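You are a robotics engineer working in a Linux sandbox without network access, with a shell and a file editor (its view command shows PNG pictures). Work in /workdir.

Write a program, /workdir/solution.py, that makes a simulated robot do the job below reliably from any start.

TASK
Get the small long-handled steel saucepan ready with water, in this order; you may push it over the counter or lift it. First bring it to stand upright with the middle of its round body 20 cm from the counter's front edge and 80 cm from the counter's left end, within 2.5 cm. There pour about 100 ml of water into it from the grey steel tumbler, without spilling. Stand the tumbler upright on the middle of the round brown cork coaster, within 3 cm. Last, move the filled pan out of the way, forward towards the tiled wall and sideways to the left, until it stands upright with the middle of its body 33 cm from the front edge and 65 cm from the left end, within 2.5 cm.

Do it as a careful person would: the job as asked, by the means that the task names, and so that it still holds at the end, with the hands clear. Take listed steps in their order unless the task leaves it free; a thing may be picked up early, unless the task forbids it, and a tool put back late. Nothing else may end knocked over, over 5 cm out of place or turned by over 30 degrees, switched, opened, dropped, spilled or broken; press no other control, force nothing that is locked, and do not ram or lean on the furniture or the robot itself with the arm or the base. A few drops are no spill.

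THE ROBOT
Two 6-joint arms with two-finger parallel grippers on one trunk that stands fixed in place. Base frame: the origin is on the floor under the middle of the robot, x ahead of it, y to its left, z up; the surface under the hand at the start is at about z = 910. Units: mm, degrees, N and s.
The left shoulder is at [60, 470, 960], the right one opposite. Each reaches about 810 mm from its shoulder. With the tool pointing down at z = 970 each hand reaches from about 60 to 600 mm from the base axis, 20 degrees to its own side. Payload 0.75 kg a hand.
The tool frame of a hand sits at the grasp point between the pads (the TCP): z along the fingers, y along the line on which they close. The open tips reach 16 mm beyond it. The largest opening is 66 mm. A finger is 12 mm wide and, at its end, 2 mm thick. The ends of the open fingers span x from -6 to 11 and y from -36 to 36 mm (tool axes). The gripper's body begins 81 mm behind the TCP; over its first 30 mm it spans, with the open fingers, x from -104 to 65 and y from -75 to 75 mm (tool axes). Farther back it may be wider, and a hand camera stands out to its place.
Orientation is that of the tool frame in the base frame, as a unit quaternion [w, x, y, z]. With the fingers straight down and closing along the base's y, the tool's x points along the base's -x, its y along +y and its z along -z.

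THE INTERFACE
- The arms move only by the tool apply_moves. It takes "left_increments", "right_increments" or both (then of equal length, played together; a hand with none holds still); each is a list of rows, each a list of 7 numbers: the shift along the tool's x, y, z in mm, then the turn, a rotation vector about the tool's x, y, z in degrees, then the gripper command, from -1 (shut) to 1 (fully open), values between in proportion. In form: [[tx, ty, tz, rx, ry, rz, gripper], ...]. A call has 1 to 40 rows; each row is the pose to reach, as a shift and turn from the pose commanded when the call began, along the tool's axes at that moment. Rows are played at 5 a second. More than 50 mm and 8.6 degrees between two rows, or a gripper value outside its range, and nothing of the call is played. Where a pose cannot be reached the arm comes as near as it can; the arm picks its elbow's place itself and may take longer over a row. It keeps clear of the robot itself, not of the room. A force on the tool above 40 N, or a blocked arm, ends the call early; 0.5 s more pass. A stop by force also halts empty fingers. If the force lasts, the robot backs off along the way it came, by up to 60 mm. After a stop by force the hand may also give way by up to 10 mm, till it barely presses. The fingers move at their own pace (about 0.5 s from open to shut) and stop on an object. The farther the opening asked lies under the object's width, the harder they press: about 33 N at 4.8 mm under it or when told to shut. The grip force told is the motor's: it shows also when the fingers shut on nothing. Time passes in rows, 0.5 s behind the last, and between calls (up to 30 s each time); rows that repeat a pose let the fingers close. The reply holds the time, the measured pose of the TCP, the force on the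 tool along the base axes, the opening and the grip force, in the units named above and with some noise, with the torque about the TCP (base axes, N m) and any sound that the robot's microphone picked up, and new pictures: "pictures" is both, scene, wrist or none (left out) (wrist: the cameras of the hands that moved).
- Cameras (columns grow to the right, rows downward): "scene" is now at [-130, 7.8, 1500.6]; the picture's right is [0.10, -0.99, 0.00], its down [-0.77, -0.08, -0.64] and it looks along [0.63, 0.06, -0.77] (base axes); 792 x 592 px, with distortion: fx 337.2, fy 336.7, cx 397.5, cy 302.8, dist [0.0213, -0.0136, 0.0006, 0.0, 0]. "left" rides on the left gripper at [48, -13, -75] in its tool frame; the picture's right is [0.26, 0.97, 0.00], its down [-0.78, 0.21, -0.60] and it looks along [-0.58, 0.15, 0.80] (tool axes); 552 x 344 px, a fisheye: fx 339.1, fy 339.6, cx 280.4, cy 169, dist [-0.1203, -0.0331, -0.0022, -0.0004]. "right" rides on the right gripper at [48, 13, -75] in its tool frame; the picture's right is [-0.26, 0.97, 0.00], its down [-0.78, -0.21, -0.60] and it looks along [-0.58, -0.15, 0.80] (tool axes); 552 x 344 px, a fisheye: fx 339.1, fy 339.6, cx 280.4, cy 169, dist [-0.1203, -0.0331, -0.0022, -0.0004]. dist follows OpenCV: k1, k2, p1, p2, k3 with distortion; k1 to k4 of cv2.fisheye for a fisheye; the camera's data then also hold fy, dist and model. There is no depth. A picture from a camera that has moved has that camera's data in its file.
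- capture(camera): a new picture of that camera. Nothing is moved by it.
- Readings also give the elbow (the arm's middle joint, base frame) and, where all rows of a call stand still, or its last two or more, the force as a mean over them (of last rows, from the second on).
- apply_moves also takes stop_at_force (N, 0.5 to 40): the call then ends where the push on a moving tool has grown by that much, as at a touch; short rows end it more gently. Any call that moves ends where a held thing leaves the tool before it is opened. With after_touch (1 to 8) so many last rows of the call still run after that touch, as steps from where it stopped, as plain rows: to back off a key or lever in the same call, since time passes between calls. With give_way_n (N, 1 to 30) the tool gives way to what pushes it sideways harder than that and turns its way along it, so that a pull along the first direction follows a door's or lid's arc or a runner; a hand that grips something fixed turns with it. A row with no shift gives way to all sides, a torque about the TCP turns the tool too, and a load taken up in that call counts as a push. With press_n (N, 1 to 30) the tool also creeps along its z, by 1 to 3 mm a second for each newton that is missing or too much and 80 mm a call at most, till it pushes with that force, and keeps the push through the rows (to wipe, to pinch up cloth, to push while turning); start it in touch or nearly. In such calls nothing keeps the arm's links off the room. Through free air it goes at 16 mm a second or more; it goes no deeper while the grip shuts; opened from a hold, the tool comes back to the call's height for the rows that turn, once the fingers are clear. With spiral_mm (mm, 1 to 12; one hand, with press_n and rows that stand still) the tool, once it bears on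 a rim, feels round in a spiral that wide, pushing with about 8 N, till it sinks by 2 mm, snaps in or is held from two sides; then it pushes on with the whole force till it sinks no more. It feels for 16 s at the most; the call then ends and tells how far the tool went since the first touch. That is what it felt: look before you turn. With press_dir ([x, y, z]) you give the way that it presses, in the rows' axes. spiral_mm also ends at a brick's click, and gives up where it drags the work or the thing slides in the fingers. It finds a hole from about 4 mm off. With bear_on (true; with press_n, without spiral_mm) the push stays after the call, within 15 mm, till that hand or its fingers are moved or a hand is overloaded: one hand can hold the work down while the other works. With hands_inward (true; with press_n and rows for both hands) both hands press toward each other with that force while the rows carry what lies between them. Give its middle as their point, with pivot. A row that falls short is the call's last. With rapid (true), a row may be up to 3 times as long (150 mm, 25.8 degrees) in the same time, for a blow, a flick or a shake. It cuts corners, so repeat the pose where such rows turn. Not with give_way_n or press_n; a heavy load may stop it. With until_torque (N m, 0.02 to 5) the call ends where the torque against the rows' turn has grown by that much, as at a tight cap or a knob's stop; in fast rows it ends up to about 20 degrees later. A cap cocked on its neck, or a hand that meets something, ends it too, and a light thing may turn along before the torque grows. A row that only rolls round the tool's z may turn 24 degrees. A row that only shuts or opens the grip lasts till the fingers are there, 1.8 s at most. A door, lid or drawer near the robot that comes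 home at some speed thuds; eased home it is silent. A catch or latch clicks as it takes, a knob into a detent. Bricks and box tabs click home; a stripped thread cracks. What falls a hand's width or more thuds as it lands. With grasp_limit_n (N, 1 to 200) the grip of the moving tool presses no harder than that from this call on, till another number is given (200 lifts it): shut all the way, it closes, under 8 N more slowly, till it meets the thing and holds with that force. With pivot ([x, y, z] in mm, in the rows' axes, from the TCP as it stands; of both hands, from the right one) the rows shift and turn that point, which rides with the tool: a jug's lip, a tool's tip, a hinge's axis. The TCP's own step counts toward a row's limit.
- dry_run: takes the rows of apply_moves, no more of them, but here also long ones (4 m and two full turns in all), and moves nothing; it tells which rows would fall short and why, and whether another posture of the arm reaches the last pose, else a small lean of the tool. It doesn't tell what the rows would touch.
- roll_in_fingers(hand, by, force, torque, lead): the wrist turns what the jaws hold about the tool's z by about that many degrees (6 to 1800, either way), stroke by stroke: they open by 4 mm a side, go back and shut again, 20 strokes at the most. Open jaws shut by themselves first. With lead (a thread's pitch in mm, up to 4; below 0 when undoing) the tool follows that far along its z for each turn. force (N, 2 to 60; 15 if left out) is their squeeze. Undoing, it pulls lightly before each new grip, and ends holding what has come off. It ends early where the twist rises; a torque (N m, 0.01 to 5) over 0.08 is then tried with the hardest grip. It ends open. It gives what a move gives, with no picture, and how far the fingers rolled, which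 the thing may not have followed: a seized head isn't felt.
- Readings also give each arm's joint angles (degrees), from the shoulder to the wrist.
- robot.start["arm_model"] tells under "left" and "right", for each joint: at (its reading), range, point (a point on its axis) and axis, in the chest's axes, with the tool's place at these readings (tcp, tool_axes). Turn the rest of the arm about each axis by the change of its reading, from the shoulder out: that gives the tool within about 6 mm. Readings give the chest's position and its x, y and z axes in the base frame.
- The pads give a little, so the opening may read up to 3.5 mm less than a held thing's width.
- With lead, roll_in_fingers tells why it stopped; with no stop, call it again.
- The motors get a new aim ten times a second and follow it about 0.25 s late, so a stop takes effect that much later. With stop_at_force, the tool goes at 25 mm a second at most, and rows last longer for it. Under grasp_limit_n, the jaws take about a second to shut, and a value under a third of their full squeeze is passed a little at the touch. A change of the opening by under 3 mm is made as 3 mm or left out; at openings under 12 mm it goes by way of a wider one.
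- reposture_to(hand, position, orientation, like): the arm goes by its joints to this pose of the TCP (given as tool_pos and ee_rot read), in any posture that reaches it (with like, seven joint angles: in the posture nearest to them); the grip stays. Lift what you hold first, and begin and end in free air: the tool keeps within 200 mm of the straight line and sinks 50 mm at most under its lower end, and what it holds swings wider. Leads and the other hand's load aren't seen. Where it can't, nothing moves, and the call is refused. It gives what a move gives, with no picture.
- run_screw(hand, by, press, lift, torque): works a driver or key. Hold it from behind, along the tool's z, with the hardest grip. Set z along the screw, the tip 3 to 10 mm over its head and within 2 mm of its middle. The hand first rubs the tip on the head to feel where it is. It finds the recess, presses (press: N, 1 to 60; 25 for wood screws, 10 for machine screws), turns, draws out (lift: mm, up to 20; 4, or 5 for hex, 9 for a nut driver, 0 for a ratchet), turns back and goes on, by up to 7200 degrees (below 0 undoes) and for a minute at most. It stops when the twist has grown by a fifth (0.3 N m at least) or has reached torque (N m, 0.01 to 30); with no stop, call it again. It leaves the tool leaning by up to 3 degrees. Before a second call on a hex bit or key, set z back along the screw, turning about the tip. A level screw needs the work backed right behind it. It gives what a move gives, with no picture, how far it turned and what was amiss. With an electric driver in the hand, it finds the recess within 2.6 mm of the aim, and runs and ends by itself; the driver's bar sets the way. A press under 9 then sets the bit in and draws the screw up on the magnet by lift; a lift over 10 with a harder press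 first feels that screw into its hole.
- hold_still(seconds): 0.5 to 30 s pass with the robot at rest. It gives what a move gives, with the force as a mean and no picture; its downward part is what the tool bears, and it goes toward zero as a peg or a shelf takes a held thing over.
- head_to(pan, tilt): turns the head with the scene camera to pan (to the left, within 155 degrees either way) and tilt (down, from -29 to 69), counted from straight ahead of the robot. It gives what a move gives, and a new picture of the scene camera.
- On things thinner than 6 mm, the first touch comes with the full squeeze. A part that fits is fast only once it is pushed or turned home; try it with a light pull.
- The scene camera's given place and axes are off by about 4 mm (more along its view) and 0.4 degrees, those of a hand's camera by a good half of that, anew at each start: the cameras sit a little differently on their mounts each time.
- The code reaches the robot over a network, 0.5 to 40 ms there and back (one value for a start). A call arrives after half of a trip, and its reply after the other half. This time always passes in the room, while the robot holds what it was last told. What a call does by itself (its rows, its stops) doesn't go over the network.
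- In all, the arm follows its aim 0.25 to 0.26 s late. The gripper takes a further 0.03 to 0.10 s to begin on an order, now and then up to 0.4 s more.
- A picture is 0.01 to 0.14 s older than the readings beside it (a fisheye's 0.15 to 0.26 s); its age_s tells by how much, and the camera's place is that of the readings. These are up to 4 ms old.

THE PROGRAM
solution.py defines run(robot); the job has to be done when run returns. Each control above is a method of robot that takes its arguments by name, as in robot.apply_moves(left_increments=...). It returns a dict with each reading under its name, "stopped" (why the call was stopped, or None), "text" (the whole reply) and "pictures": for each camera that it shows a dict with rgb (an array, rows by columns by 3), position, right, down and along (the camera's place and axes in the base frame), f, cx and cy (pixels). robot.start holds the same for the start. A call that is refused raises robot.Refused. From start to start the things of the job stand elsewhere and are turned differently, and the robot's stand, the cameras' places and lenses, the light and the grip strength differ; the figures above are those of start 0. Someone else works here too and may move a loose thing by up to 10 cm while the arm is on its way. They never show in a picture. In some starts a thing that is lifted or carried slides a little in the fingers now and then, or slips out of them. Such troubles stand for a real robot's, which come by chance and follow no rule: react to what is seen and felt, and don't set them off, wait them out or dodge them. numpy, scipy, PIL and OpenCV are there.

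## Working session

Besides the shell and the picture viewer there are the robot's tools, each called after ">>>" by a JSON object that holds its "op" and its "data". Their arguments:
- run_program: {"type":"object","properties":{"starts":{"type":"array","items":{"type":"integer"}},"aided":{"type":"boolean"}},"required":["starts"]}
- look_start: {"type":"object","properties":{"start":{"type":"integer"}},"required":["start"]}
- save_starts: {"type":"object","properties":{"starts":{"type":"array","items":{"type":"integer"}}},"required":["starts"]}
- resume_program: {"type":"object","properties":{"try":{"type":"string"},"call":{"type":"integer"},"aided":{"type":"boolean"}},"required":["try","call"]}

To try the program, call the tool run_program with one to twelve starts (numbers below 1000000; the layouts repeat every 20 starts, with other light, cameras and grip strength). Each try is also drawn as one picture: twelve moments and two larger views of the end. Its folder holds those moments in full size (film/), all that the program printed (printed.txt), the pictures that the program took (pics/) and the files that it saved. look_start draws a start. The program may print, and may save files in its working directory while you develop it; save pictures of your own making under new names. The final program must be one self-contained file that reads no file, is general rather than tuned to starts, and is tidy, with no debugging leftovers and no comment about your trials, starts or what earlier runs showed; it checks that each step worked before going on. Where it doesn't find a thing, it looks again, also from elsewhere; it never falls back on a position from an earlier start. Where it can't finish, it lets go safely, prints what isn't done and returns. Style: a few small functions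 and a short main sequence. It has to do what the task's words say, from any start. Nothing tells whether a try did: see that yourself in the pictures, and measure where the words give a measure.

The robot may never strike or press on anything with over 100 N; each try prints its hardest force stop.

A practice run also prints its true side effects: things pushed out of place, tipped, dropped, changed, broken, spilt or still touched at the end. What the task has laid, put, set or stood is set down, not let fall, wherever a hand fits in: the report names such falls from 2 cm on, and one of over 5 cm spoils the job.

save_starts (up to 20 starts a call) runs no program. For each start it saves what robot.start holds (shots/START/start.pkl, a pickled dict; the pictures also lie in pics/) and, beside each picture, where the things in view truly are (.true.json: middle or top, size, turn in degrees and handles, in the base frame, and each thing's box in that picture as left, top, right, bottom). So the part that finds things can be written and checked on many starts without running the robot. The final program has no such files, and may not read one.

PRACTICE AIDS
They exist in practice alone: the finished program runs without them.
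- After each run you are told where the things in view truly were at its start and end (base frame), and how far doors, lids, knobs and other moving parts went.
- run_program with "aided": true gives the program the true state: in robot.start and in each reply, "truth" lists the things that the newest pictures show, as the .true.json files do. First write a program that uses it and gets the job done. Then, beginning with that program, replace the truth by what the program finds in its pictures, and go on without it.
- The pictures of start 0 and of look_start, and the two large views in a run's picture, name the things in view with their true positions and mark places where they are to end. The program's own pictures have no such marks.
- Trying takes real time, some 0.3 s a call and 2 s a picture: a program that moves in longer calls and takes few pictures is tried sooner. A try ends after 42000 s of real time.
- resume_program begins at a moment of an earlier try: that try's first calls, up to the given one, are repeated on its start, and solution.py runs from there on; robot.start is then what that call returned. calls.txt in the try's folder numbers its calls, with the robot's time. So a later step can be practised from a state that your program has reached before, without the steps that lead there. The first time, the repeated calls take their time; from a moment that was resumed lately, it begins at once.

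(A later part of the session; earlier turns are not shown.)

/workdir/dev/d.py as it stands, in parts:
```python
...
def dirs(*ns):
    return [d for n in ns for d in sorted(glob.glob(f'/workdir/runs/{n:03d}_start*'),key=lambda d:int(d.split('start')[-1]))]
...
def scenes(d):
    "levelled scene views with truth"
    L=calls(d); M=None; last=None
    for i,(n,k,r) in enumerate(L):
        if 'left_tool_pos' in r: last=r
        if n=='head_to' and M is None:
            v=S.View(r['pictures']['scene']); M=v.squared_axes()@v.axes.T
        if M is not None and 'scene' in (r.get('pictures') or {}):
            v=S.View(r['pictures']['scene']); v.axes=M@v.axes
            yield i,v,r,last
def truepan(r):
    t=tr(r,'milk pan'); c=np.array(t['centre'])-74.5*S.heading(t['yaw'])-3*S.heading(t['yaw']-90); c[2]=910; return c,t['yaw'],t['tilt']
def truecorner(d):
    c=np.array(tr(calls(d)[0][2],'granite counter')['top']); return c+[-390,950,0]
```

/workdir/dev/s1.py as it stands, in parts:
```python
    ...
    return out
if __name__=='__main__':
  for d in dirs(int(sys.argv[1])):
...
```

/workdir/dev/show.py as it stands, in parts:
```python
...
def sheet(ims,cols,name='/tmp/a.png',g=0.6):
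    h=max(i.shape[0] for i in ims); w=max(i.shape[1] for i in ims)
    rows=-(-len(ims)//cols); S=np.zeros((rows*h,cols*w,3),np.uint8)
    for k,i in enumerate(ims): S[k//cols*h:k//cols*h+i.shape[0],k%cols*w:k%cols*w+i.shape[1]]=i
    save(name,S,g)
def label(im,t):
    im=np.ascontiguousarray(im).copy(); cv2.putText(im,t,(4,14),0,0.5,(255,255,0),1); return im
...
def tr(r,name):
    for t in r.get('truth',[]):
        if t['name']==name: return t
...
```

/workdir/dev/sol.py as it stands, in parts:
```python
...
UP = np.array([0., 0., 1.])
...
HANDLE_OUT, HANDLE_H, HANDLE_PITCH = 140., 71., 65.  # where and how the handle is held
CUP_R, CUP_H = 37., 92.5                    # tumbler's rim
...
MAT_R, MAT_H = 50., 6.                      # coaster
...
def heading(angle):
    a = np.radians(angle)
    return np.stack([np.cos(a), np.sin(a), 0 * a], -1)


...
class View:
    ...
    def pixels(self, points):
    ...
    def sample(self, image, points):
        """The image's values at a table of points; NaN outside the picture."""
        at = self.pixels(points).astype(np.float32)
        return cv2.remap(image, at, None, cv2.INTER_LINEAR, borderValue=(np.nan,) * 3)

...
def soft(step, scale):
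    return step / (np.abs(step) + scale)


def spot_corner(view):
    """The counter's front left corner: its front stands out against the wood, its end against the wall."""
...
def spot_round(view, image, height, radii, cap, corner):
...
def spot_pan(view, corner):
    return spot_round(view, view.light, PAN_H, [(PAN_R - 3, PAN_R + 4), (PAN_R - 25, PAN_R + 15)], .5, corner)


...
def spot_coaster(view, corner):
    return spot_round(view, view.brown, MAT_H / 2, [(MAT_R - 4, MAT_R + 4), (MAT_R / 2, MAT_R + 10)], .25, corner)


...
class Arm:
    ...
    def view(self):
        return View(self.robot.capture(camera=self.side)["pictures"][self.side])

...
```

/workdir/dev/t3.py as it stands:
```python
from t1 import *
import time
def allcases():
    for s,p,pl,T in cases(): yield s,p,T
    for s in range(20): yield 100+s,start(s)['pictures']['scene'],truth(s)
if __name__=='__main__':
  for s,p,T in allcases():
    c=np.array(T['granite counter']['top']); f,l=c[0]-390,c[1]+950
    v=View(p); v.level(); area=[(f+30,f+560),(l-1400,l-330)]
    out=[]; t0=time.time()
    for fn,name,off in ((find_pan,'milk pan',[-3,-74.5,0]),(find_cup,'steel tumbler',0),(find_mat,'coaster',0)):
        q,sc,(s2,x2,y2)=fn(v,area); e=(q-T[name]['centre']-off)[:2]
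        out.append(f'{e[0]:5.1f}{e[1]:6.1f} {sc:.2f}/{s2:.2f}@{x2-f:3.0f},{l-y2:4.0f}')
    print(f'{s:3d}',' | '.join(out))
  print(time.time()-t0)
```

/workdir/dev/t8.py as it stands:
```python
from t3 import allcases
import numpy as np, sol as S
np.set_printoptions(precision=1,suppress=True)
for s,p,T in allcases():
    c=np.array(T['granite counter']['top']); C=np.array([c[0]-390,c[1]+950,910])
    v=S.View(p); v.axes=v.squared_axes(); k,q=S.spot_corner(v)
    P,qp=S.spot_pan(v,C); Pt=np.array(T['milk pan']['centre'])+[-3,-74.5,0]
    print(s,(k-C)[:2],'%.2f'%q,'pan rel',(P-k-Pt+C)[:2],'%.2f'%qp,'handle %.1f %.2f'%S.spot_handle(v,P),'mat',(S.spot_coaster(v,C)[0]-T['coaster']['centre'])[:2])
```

View /tmp/a.png

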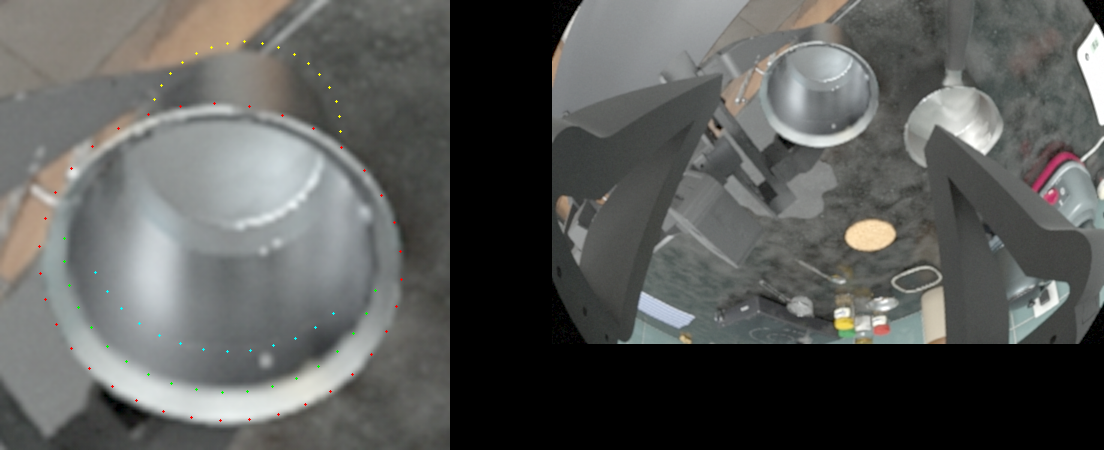

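View /tmp/b.png

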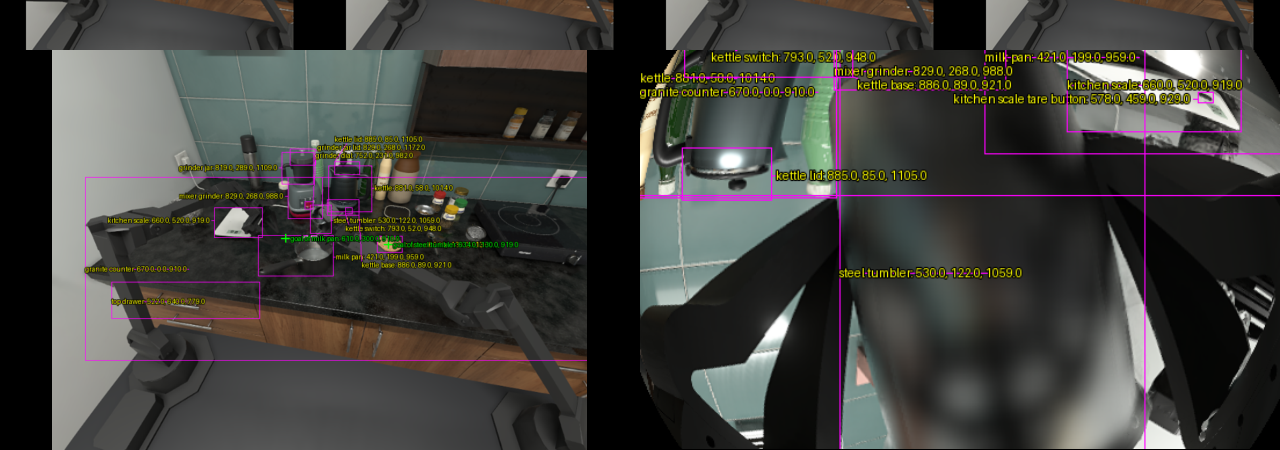

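```bash
cd /workdir/dev; cat > h1.py <<'E'
from d import *
from sol import *
def hdata(*runs, parked=True):
    out=[]
    for d in dirs(*runs):
        s=int(d.split('start')[-1]); seen=set()
        C=truecorner(d)
        for i,v,r,last in scenes(d):
            if not tr(r,'milk pan'): continue
            c,yaw,tilt=truepan(r)
            lp=np.array(last['left_tool_pos'])
            if parked and np.linalg.norm(lp-[260,470,1170])>40: continue
            key=(round(yaw/3),round(c[0]/10))
            if key in seen: continue
            seen.add(key); P,q=spot_pan(v,C)
            out.append((s,i,v,P,yaw))
    return out
def patch(v,P,yaw,out=np.arange(50.,250),side=np.arange(-45.,46),img=None):
    pts=P+heading(yaw)*out[None,:,None]+heading(yaw+90)*side[:,None,None]+(HANDLE_H+4+.24*(out[None,:,None]-HANDLE_OUT))*UP
    return v.sample(v.rgb if img is None else img,pts)
if __name__=='__main__':
    D=hdata(9,10); ims=[]
    for s,i,v,P,yaw in D:
        p=np.nan_to_num(patch(v,P,yaw)); p=(255*(p/170).clip(0,1)).astype(np.uint8)
        p=cv2.resize(p,None,fx=1.5,fy=1.5); p[68,::15]=(255,0,0)
        ims.append(label(p,f'{s} {yaw:.0f}'))
    sheet(ims,4,g=.7)
E
python h1.py
```

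```text
(no output)
```

View /tmp/a.png

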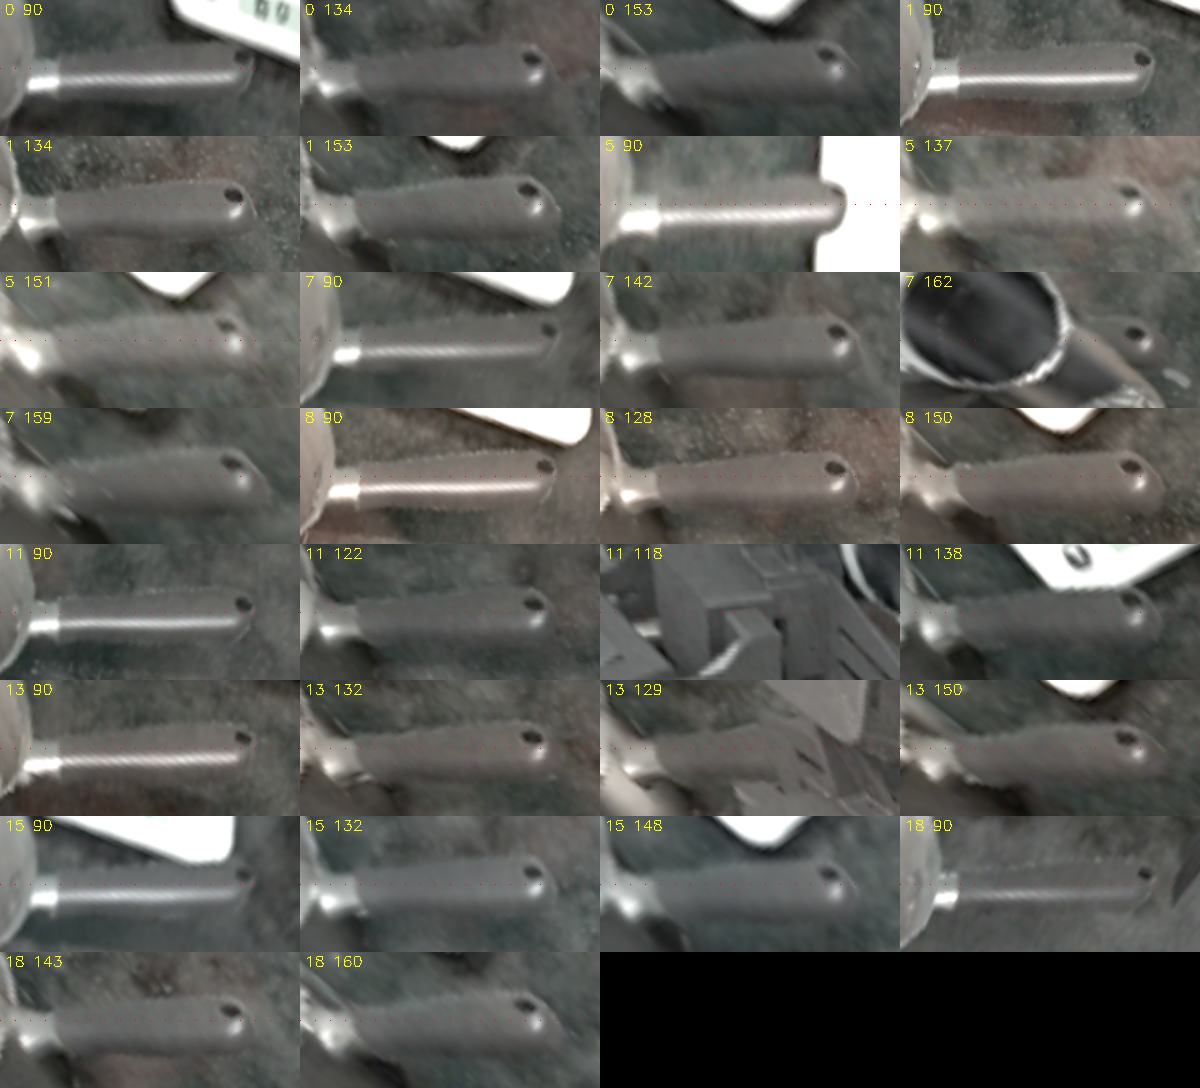

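```bash
cd /workdir/dev; cat > h2.py <<'E'
from h1 import *
import sys
def cues(view,pan,zf=54,zh=102):
    ways=np.arange(0.,360,1); ahead,side=heading(ways)[:,None],heading(ways+90)[:,None]
    light=cv2.GaussianBlur(view.light,(0,0),.7)
    def at(out,across,height): 
        out,across=np.broadcast_arrays(np.atleast_1d(out),across)
        return view.sample(light,pan+ahead*out[:,None]+side*across[:,None]+height*UP)
    fer=at([76,80,84],0,zf).mean(1)-np.max([at([98,104,110],-5,zf+10).mean(1),at([80,84,88],17,zf).mean(1),at([80,84,88],-17,zf).mean(1)],0)
    rs=np.arange(200,214,2.); ring=heading(np.arange(0,360,60.))*8
    hole=(np.min([at(rs+a,b,zh) for a,b,_ in ring],0)-at(rs,0,zh)).max(1)
    return ways,np.nan_to_num(fer),np.nan_to_num(hole)
if __name__=='__main__':
  D=hdata(*map(int,sys.argv[1:]))
  for s,i,v,P,yaw in D:
    w,f,h=cues(v,P); o=[]
    comb=soft(cv2.dilate(f[:,None].astype(np.float32),np.ones((7,1)))[:,0],.3)+soft(h,.15)
    for c in (f,h,comb):
        near=np.abs(w-yaw)<=10; o.append('%5.1f %.2f/%.2f@%3d'%(w[np.where(near,c,-9).argmax()]-yaw,c[near].max(),c[np.abs(w-yaw)>14].max(),w[np.where(np.abs(w-yaw)>14,c,-9).argmax()]))
    print('%2d %3d'%(s,yaw),' | '.join(o))
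E
python h2.py 9 10
```

```text
 0  90   2.0 1.03/0.47@  7 |   1.0 0.28/0.26@290 |   1.0 1.42/0.87@ 49
 0 134  -4.0 0.39/0.22@ 66 |   1.0 0.62/0.24@258 |   1.0 1.35/0.60@213
 0 153   3.0 0.39/0.14@308 |   1.0 0.40/0.35@132 |   1.0 1.29/0.63@131
 1  90   2.0 1.11/0.53@  5 |   1.0 0.55/0.25@185 |   1.0 1.57/0.92@  7
 1 134   4.0 0.49/0.34@ 23 |   1.0 0.75/0.39@259 |   1.0 1.45/1.04@324
 1 153  -5.0 0.41/0.19@314 |   1.0 0.72/0.28@131 |   1.0 1.32/0.79@128
 5  90   1.0 0.92/0.27@  2 |   2.0 0.26/0.18@313 |   2.0 1.39/0.86@313
 5 137   3.0 0.32/0.26@327 |   1.0 0.47/0.16@208 |   1.0 1.27/0.86@  3
 5 151  -5.0 0.34/0.24@309 |   1.0 0.33/0.22@131 |   1.0 1.13/0.41@ 17
 7  90   2.0 0.85/0.08@297 |   1.0 0.34/0.20@183 |   1.0 1.43/0.71@183
 7 142  -4.0 0.49/0.18@323 |   1.0 0.60/0.35@ 89 |   1.0 1.39/0.89@319
 7 162   2.0 0.31/1.49@113 |   0.0 0.57/0.35@197 |   0.0 1.30/1.10@ 23
 7 159  -5.0 0.29/0.17@311 |   1.0 0.50/0.20@129 |   1.0 1.24/0.74@129
 8  90   2.0 0.99/0.32@  8 |   1.0 0.34/0.29@  2 |   1.0 1.46/1.07@  2
 8 128  -4.0 0.56/0.42@ 17 |   1.0 0.61/0.17@217 |   1.0 1.41/0.82@ 13
 8 150  -4.0 0.46/0.28@312 |   1.0 0.69/0.29@129 |   1.0 1.34/0.62@318
11  90   2.0 1.06/0.59@  5 |   1.0 0.54/0.22@134 |   1.0 1.56/0.99@327
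11 122   4.0 0.46/0.38@346 |   1.0 0.60/0.26@ 31 |   1.0 1.41/1.05@ 20
11 118   4.0 0.46/0.48@  9 |   5.0 0.02/0.20@134 |   5.0 0.73/0.99@134
11 138  -4.0 0.48/0.32@295 |   1.0 0.40/0.16@264 |   1.0 1.27/0.90@295
13  90   2.0 1.01/0.43@  0 |   1.0 0.47/0.25@175 |   1.0 1.53/1.01@175
13 132  -3.0 0.38/0.13@345 |   1.0 0.66/0.21@242 |   1.0 1.34/0.63@243
13 129  -3.0 0.52/0.68@155 |   6.0 0.28/0.24@169 |   6.0 1.24/0.72@351
13 150  -3.0 0.34/0.14@302 |   1.0 0.45/0.14@ 32 |   1.0 1.18/0.37@215
15  90   2.0 0.96/0.24@324 |   1.0 0.24/0.17@354 |   1.0 1.38/0.59@335
15 132   2.0 0.55/0.35@ 20 |   1.0 0.53/0.16@ 45 |   1.0 1.43/0.72@161
15 148  -4.0 0.39/0.18@ 68 |   1.0 0.41/0.32@129 |   1.0 1.25/0.52@ 16
18  90   2.0 0.66/0.06@207 |   1.0 0.46/0.12@327 |   1.0 1.44/0.56@211
18 143  -4.0 0.41/0.30@329 |   1.0 0.61/0.19@258 |   1.0 1.37/0.93@  7
18 160  -6.0 0.34/0.19@125 |   1.0 0.59/0.21@134 |   1.0 1.19/0.89@130
```

```bash
cd /workdir/dev; cat > c1.py <<'E'
from d import *
from sol import *
import sys
for d in dirs(*map(int,sys.argv[1:])):
    C=truecorner(d); SC=list(scenes(d)); i,v,r,last=SC[0]; K,q=spot_corner(v)
    o=f"{d.split('start')[-1]:>2} corner {(K-C)[:2]} {q:.2f}"
    M=np.array(tr(r,'coaster')['centre']); e=lambda s,t:'%s %.2f'%((s[0]-t)[:2],s[1])
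    o+=' mat0 '+e(spot_coaster(v,K),M)
    i,v,r,last=SC[-1]; P=truepan(r)[0]; M=np.array(tr(r,'coaster')['centre'])
    o+=' panrel '+e(spot_pan(v,K),P+K-C)+' mat-end '+e(spot_coaster(v,K),M)
    o+=' cup-end '+e(spot_round(v, v.light, CUP_H+MAT_H, [(CUP_R - 1.5, CUP_R + 4.5), (CUP_R - 1.5, CUP_R - 10.5)], .4, K),np.array(tr(r,'steel tumbler')['centre']))
    print(o)
E
python c1.py 9 10; python t8.py | cut -c1-100 | head -14
python - <<'E'
from d import *
ims=[]
for d in dirs(9,10):
    SC=list(scenes(d))
    for i,v,r,last in (SC[0],[s for s in SC if tr(s[2],'steel tumbler') and s[3]['right_opening']<65][-1],SC[-1]):
        M=np.array(tr(r,'coaster')['centre']); c=v.pixels(M+20*S.UP).round().astype(int)
        im=v.rgb[c[1]-32:c[1]+25,c[0]-34:c[0]+34].astype(np.uint8); ims.append(label(cv2.resize(im,None,fx=3,fy=3,interpolation=cv2.INTER_CUBIC),d.split('start')[-1]))
sheet(ims,6,g=.8)
E
```

```text
 0 corner [ 0.6 -6.5] 0.69 mat0 [-8.1  3. ] 0.72 panrel [-0.8  7.8] 0.91 mat-end [-8.6  2.8] 0.69 cup-end [-4.1  2.9] 0.77
 1 corner [ 6.1 -6.9] 0.64 mat0 [-2.8  3.5] 0.72 panrel [-2.1  8.1] 0.93 mat-end [-3.   3.7] 0.73 cup-end [0.4 3.1] 0.81
 5 corner [ -4.6 -17.3] 0.68 mat0 [-18.3  -2.8] 0.68 panrel [-2.4 11.6] 0.90 mat-end [-18.9  -3. ] 0.66 cup-end [-14.9  -3.2] 0.77
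 7 corner [3.5 1. ] 0.62 mat0 [20.1 -2.8] 0.58 panrel [5.1 0.7] 0.92 mat-end [-2.4 -3.3] 0.61 cup-end [ 5.  -2.9] 0.67
 8 corner [ 2.5 -1.8] 0.82 mat0 [-5.7  1.1] 0.68 panrel [1.  2.8] 0.92 mat-end [-5.7  1.1] 0.71 cup-end [-0.7 -1. ] 0.92
11 corner [-1.  -2.6] 0.78 mat0 [-11.3   4.6] 0.68 panrel [-0.8  5.5] 0.94 mat-end [-11.7   4.4] 0.66 cup-end [ -26.9 -142.5] 0.34
13 corner [-1.  -3.3] 0.79 mat0 [-7.7  0.5] 0.66 panrel [2.3 2.7] 0.88 mat-end [-9.  -0.6] 0.63 cup-end [-1.7 -1.3] 0.63
15 corner [ 2.3 -7.2] 0.71 mat0 [-8.7  3.8] 0.71 panrel [-2.4 10.1] 0.91 mat-end [-9.1  4.1] 0.68 cup-end [-4.8  3.2] 0.85
18 corner [  2.8 -11.6] 0.69 mat0 [-6.2 -0.4] 0.74 panrel [-2.2  9.9] 0.90 mat-end [-7.   0.7] 0.72 cup-end [-2.   0.1] 0.77
1 [ 8.1 -4.7] 0.52 pan rel [-0.4  6.5] 0.90 handle 93.8 0.21 mat [0.5 2.7]
2 [-3.2 -2.4] 0.81 pan rel [-0.8  6.6] 0.89 handle 93.8 0.27 mat [-12.7   7.1]
3 [ 4.9 -2.6] 0.78 pan rel [-1.5  3.1] 0.88 handle 93.9 0.20 mat [-6.2  2.8]
5 [ -6.2 -18.9] 0.65 pan rel [-3.3 13.5] 0.86 handle 94.0 0.02 mat [-21.4  -3.6]
6 [-0.5 -6.8] 0.72 pan rel [-0.4  8.2] 0.89 handle 93.7 0.15 mat [-12.    4.4]
7 [ 2.3 -1. ] 0.58 pan rel [2.  1.5] 0.88 handle 93.9 0.18 mat [18.2 -2.7]
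10 [0.3 0.8] 0.88 pan rel [ 3.2 -4.9] 0.81 handle 93.6 0.29 mat [-1.9 -7.7]
11 [-0.8 -2.6] 0.79 pan rel [-1.   5.1] 0.91 handle 93.5 0.32 mat [-10.7   4.4]
13 [-0.7 -2.9] 0.79 pan rel [2.1 1.5] 0.87 handle 94.1 0.10 mat [-7.9  0.1]
15 [ 3.2 -5.7] 0.71 pan rel [-1.5  7.6] 0.85 handle 94.0 0.19 mat [-7.1  3.1]
17 [-0.2  6.2] 0.39 pan rel [ 2.  -3.6] 0.87 handle 93.8 0.26 mat [-4.7  0. ]
18 [  3.  -11.6] 0.69 pan rel [-0.5  9. ] 0.83 handle 93.8 0.22 mat [-5.6 -0.8]
100 [  0.7 -24. ] 0.51 pan rel [-0.6 25.5] 0.84 handle 94.1 0.14 mat [-8.1  2.7]
101 [ 6.5 -8.3] 0.43 pan rel [-1.2  9.9] 0.90 handle 93.7 0.24 mat [-2.6  3.3]
```

View /tmp/a.png

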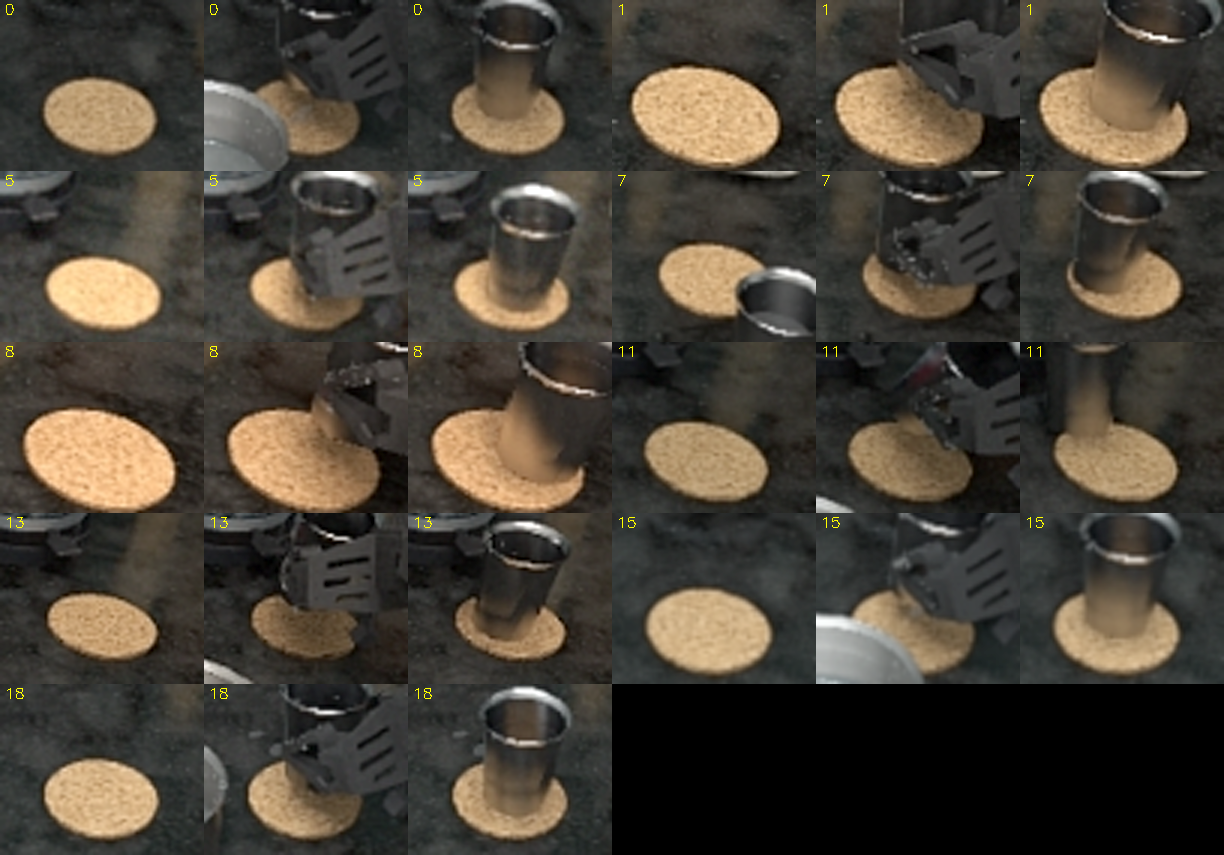

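```bash
cd /workdir/dev; cat > c2.py <<'E'
from d import *
from sol import *
import sys,pickle
D=[]
for d in dirs(9,10):
    SC=list(scenes(d)); K=spot_corner(SC[0][1])[0]; s=int(d.split('start')[-1])
    i0=[j for j,x in enumerate(SC) if x[3]['right_opening']<65][-1]
    for j in (-1,0,i0-2,i0-1,i0,i0+1):
        i,v,r,last=SC[j]; t=tr(r,'coaster')
        if t: D.append((s,j,v,K,np.array(t['centre'])))
print(t['size'])
def cork(v): return cv2.GaussianBlur(v.rgb[...,0]-v.rgb[...,2],(0,0),.3)/100
def red(v): return np.log(v.rgb[...,0]+25)
def mix(v): return (v.rgb[...,0]*(v.brown-np.median(v.brown)>.15))/200
def prod(v): return v.light+v.brown
V={'old':(lambda v:v.brown,[(46,54),(25,60)],.25),'lin':(cork,[(44,56),(25,60)],.3),'lin1':(cork,[(44,56)],.3),'red':(red,[(45,55)],.4),'sum':(prod,[(45,55)],.6),'sum2':(prod,[(45,55),(35,65)],.6)}
for name,(f,radii,cap) in V.items():
    E={}
    for s,j,v,K,M in D:
        p,q=spot_round(v,f(v),0,radii,cap,K); E.setdefault(s,[]).append(np.r_[(p-M)[:2],q])
    print(name)
    for s,e in E.items():
        e=np.array(e); print('  ',s,e[0,:2].round(),'|',' '.join('%d,%d(%.2f)'%(*(x[:2]-e[0,:2]).round(),x[2]) for x in e))
E
python c2.py
```

```text
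[100.0, 100.0, 6.0]
old
   0 [-5.  3.] | 0,0(0.69) 1,0(0.71) 19,-5(0.60) 18,-4(0.61) 1,-3(0.49) 7,-6(0.49)
   1 [0. 3.] | 0,0(0.73) 0,0(0.70) 1,-1(0.71) 0,0(0.69) 0,1(0.78) 0,0(0.73)
   5 [-15.  -4.] | 0,0(0.66) 1,0(0.67) 0,0(0.67) 1,-1(0.69) 0,2(0.64) 0,0(0.66)
   7 [ 1. -4.] | 0,0(0.60) 23,1(0.58) 0,1(0.64) 0,1(0.67) 0,2(0.58) 0,0(0.60)
   8 [-3. -0.] | 0,0(0.70) 0,0(0.68) 0,-1(0.69) 0,0(0.67) 1,0(0.73) 0,0(0.72)
   11 [-8.  3.] | 0,0(0.64) 0,0(0.67) 1,0(0.67) 1,1(0.68) 1,1(0.71) 0,0(0.65)
   13 [-5. -2.] | 0,0(0.63) 1,1(0.65) 1,1(0.64) 2,2(0.66) 3,3(0.73) 0,0(0.64)
   15 [-6.  4.] | 0,0(0.67) 0,0(0.70) 19,-3(0.64) 19,-4(0.64) 5,-4(0.41) 20,-4(0.50)
   18 [-4.  1.] | 0,0(0.71) 1,-1(0.72) 16,-7(0.83) 1,-1(0.72) 0,1(0.68) 0,0(0.70)
lin
   0 [2. 2.] | 0,0(0.87) 1,0(1.00) 3,-2(0.81) 3,-2(0.81) 0,-1(0.60) 2,-2(0.64)
   1 [7. 2.] | 0,0(0.90) 1,-1(1.00) 1,-1(1.00) 1,-1(1.00) -1,1(0.88) 0,0(0.89)
   5 [-9. -3.] | 0,0(0.79) 4,-1(1.00) 4,-1(1.00) 5,-1(1.00) 1,1(0.74) 0,0(0.79)
   7 [ 9. -4.] | 0,0(0.75) 5,3(0.85) 2,0(1.00) 3,1(1.00) -3,3(0.62) 0,0(0.76)
   8 [ 4. -2.] | 0,0(0.92) 2,-1(1.00) 2,-2(1.00) 2,-2(1.00) 1,0(0.97) 0,0(0.92)
   11 [1. 1.] | 0,0(0.93) 1,0(1.00) 1,0(1.00) 1,1(1.00) 0,2(0.88) 0,0(0.92)
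   13 [ 2. -3.] | 0,0(0.78) 4,-1(1.00) 4,-1(1.00) 5,0(1.00) 2,2(0.76) -1,0(0.78)
   15 [2. 3.] | 0,0(0.89) 1,0(1.00) 5,-2(0.81) 5,-2(0.81) 0,0(0.57) 4,-2(0.66)
   18 [2. 0.] | 0,0(0.84) 2,-1(1.00) 8,-5(0.89) 2,-1(1.00) 0,0(0.76) 0,0(0.84)
lin1
   0 [2. 2.] | 0,0(0.87) 1,0(1.00) 3,-2(0.81) 3,-2(0.81) 0,-1(0.60) 2,-2(0.64)
   1 [7. 2.] | 0,0(0.90) 1,-1(1.00) 1,-1(1.00) 1,-1(1.00) -1,1(0.88) 0,0(0.89)
   5 [-7. -4.] | 0,0(0.79) 2,0(1.00) 2,0(1.00) 2,1(1.00) -1,2(0.74) 0,0(0.79)
   7 [ 9. -4.] | 0,0(0.75) 5,3(0.85) 2,0(1.00) 3,1(1.00) -2,2(0.62) 0,0(0.76)
   8 [ 4. -2.] | 0,0(0.92) 2,-1(1.00) 2,-2(1.00) 2,-2(1.00) 1,0(0.97) 0,0(0.92)
   11 [1. 1.] | 0,0(0.93) 1,0(1.00) 1,0(1.00) 1,1(1.00) 0,2(0.88) 0,0(0.92)
   13 [ 4. -4.] | 0,0(0.79) 2,0(1.00) 2,0(1.00) 3,0(1.00) 0,3(0.76) 0,0(0.79)
   15 [2. 3.] | 0,0(0.89) 1,0(1.00) 5,-2(0.81) 5,-2(0.81) 0,0(0.57) 4,-2(0.66)
   18 [3. 0.] | 0,0(0.84) 2,-1(1.00) 7,-5(0.89) 2,-1(1.00) 0,1(0.76) 0,0(0.84)
red
   0 [2. 2.] | 0,0(0.89) 2,0(1.00) 3,-2(0.76) 3,-2(0.77) 209,-11(0.87) 150,-4(0.78)
   1 [7. 2.] | 0,0(0.92) 2,-1(1.00) 2,-1(1.00) 2,-1(1.00) 0,0(0.90) 0,0(0.92)
   5 [-6. -4.] | 0,0(0.80) 3,0(1.00) 3,0(1.00) 3,0(1.00) 1,1(0.77) 0,0(0.80)
   7 [ 9. -4.] | 0,0(0.77) 5,3(0.78) 4,0(1.00) 4,0(1.00) 184,-14(0.68) 0,0(0.77)
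   8 [ 5. -2.] | 0,0(0.92) 2,-1(1.00) 2,-1(1.00) 2,-1(1.00) 1,0(0.96) 0,0(0.92)
   11 [1. 1.] | 0,0(0.92) 1,0(1.00) 1,0(1.00) 1,0(1.00) 0,1(0.94) 0,0(0.92)
   13 [ 4. -4.] | 0,0(0.84) 4,-1(1.00) 4,-1(1.00) 4,0(1.00) 2,1(0.80) 0,0(0.84)
   15 [2. 3.] | 0,0(0.91) 2,0(1.00) 4,-2(0.80) 4,-2(0.75) -21,486(0.53) 142,-7(0.82)
   18 [ 3. -0.] | 0,0(0.87) 3,0(1.00) 6,-4(0.75) 3,-1(1.00) 174,-11(0.81) 0,0(0.86)
sum
   0 [2. 2.] | 0,0(0.89) 2,0(1.00) 4,-2(0.76) 4,-2(0.77) 209,-11(0.84) 151,-4(0.75)
   1 [7. 2.] | 0,0(0.92) 2,-1(1.00) 2,-1(1.00) 2,-1(1.00) 0,0(0.90) 0,0(0.92)
   5 [-7. -4.] | 0,0(0.80) 4,0(1.00) 4,0(1.00) 3,0(1.00) 1,1(0.76) 0,0(0.80)
   7 [ 9. -4.] | 0,0(0.78) 6,3(0.76) 4,0(1.00) 4,0(1.00) -2,2(0.66) 0,0(0.77)
   8 [ 4. -2.] | 0,0(0.92) 3,-1(1.00) 3,-2(1.00) 3,-2(1.00) 1,0(0.96) 0,0(0.91)
   11 [1. 1.] | 0,0(0.92) 2,0(1.00) 2,0(1.00) 2,0(1.00) 0,1(0.93) 0,0(0.92)
   13 [ 4. -4.] | 0,0(0.83) 4,-1(1.00) 4,-1(1.00) 4,0(1.00) 1,2(0.81) 0,0(0.83)
   15 [2. 3.] | 0,0(0.91) 2,0(1.00) 5,-2(0.80) 5,-2(0.75) 0,0(0.52) 142,-7(0.78)
   18 [3. 0.] | 0,0(0.87) 3,-1(1.00) 7,-4(0.80) 3,-1(1.00) 174,-11(0.75) 0,0(0.87)
sum2
   0 [2. 2.] | 0,0(0.89) 2,0(1.00) 4,-2(0.76) 4,-2(0.77) 0,0(0.58) 2,-2(0.64)
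   1 [7. 2.] | 0,0(0.92) 2,-1(1.00) 2,-1(1.00) 2,-1(1.00) 0,0(0.90) 0,0(0.92)
   5 [-7. -4.] | 0,0(0.80) 4,0(1.00) 4,0(1.00) 3,0(1.00) 1,1(0.74) 0,0(0.80)
   7 [ 8. -4.] | 0,0(0.77) 6,3(0.76) 4,0(1.00) 4,0(1.00) -2,2(0.65) 0,0(0.77)
   8 [ 4. -2.] | 0,0(0.92) 3,-1(1.00) 3,-2(1.00) 3,-2(1.00) 1,0(0.96) 0,0(0.91)
   11 [1. 1.] | 0,0(0.92) 2,0(1.00) 2,0(1.00) 2,0(1.00) 0,1(0.93) 0,0(0.92)
   13 [ 4. -4.] | 0,0(0.83) 4,-1(1.00) 4,-1(1.00) 4,0(1.00) 1,2(0.81) 0,0(0.83)
   15 [2. 3.] | 0,0(0.91) 2,0(1.00) 5,-2(0.80) 5,-2(0.75) 0,0(0.52) 4,-2(0.64)
   18 [3. 0.] | 0,0(0.87) 3,-1(1.00) 7,-4(0.80) 3,-1(1.00) 0,1(0.74) 0,0(0.87)
```

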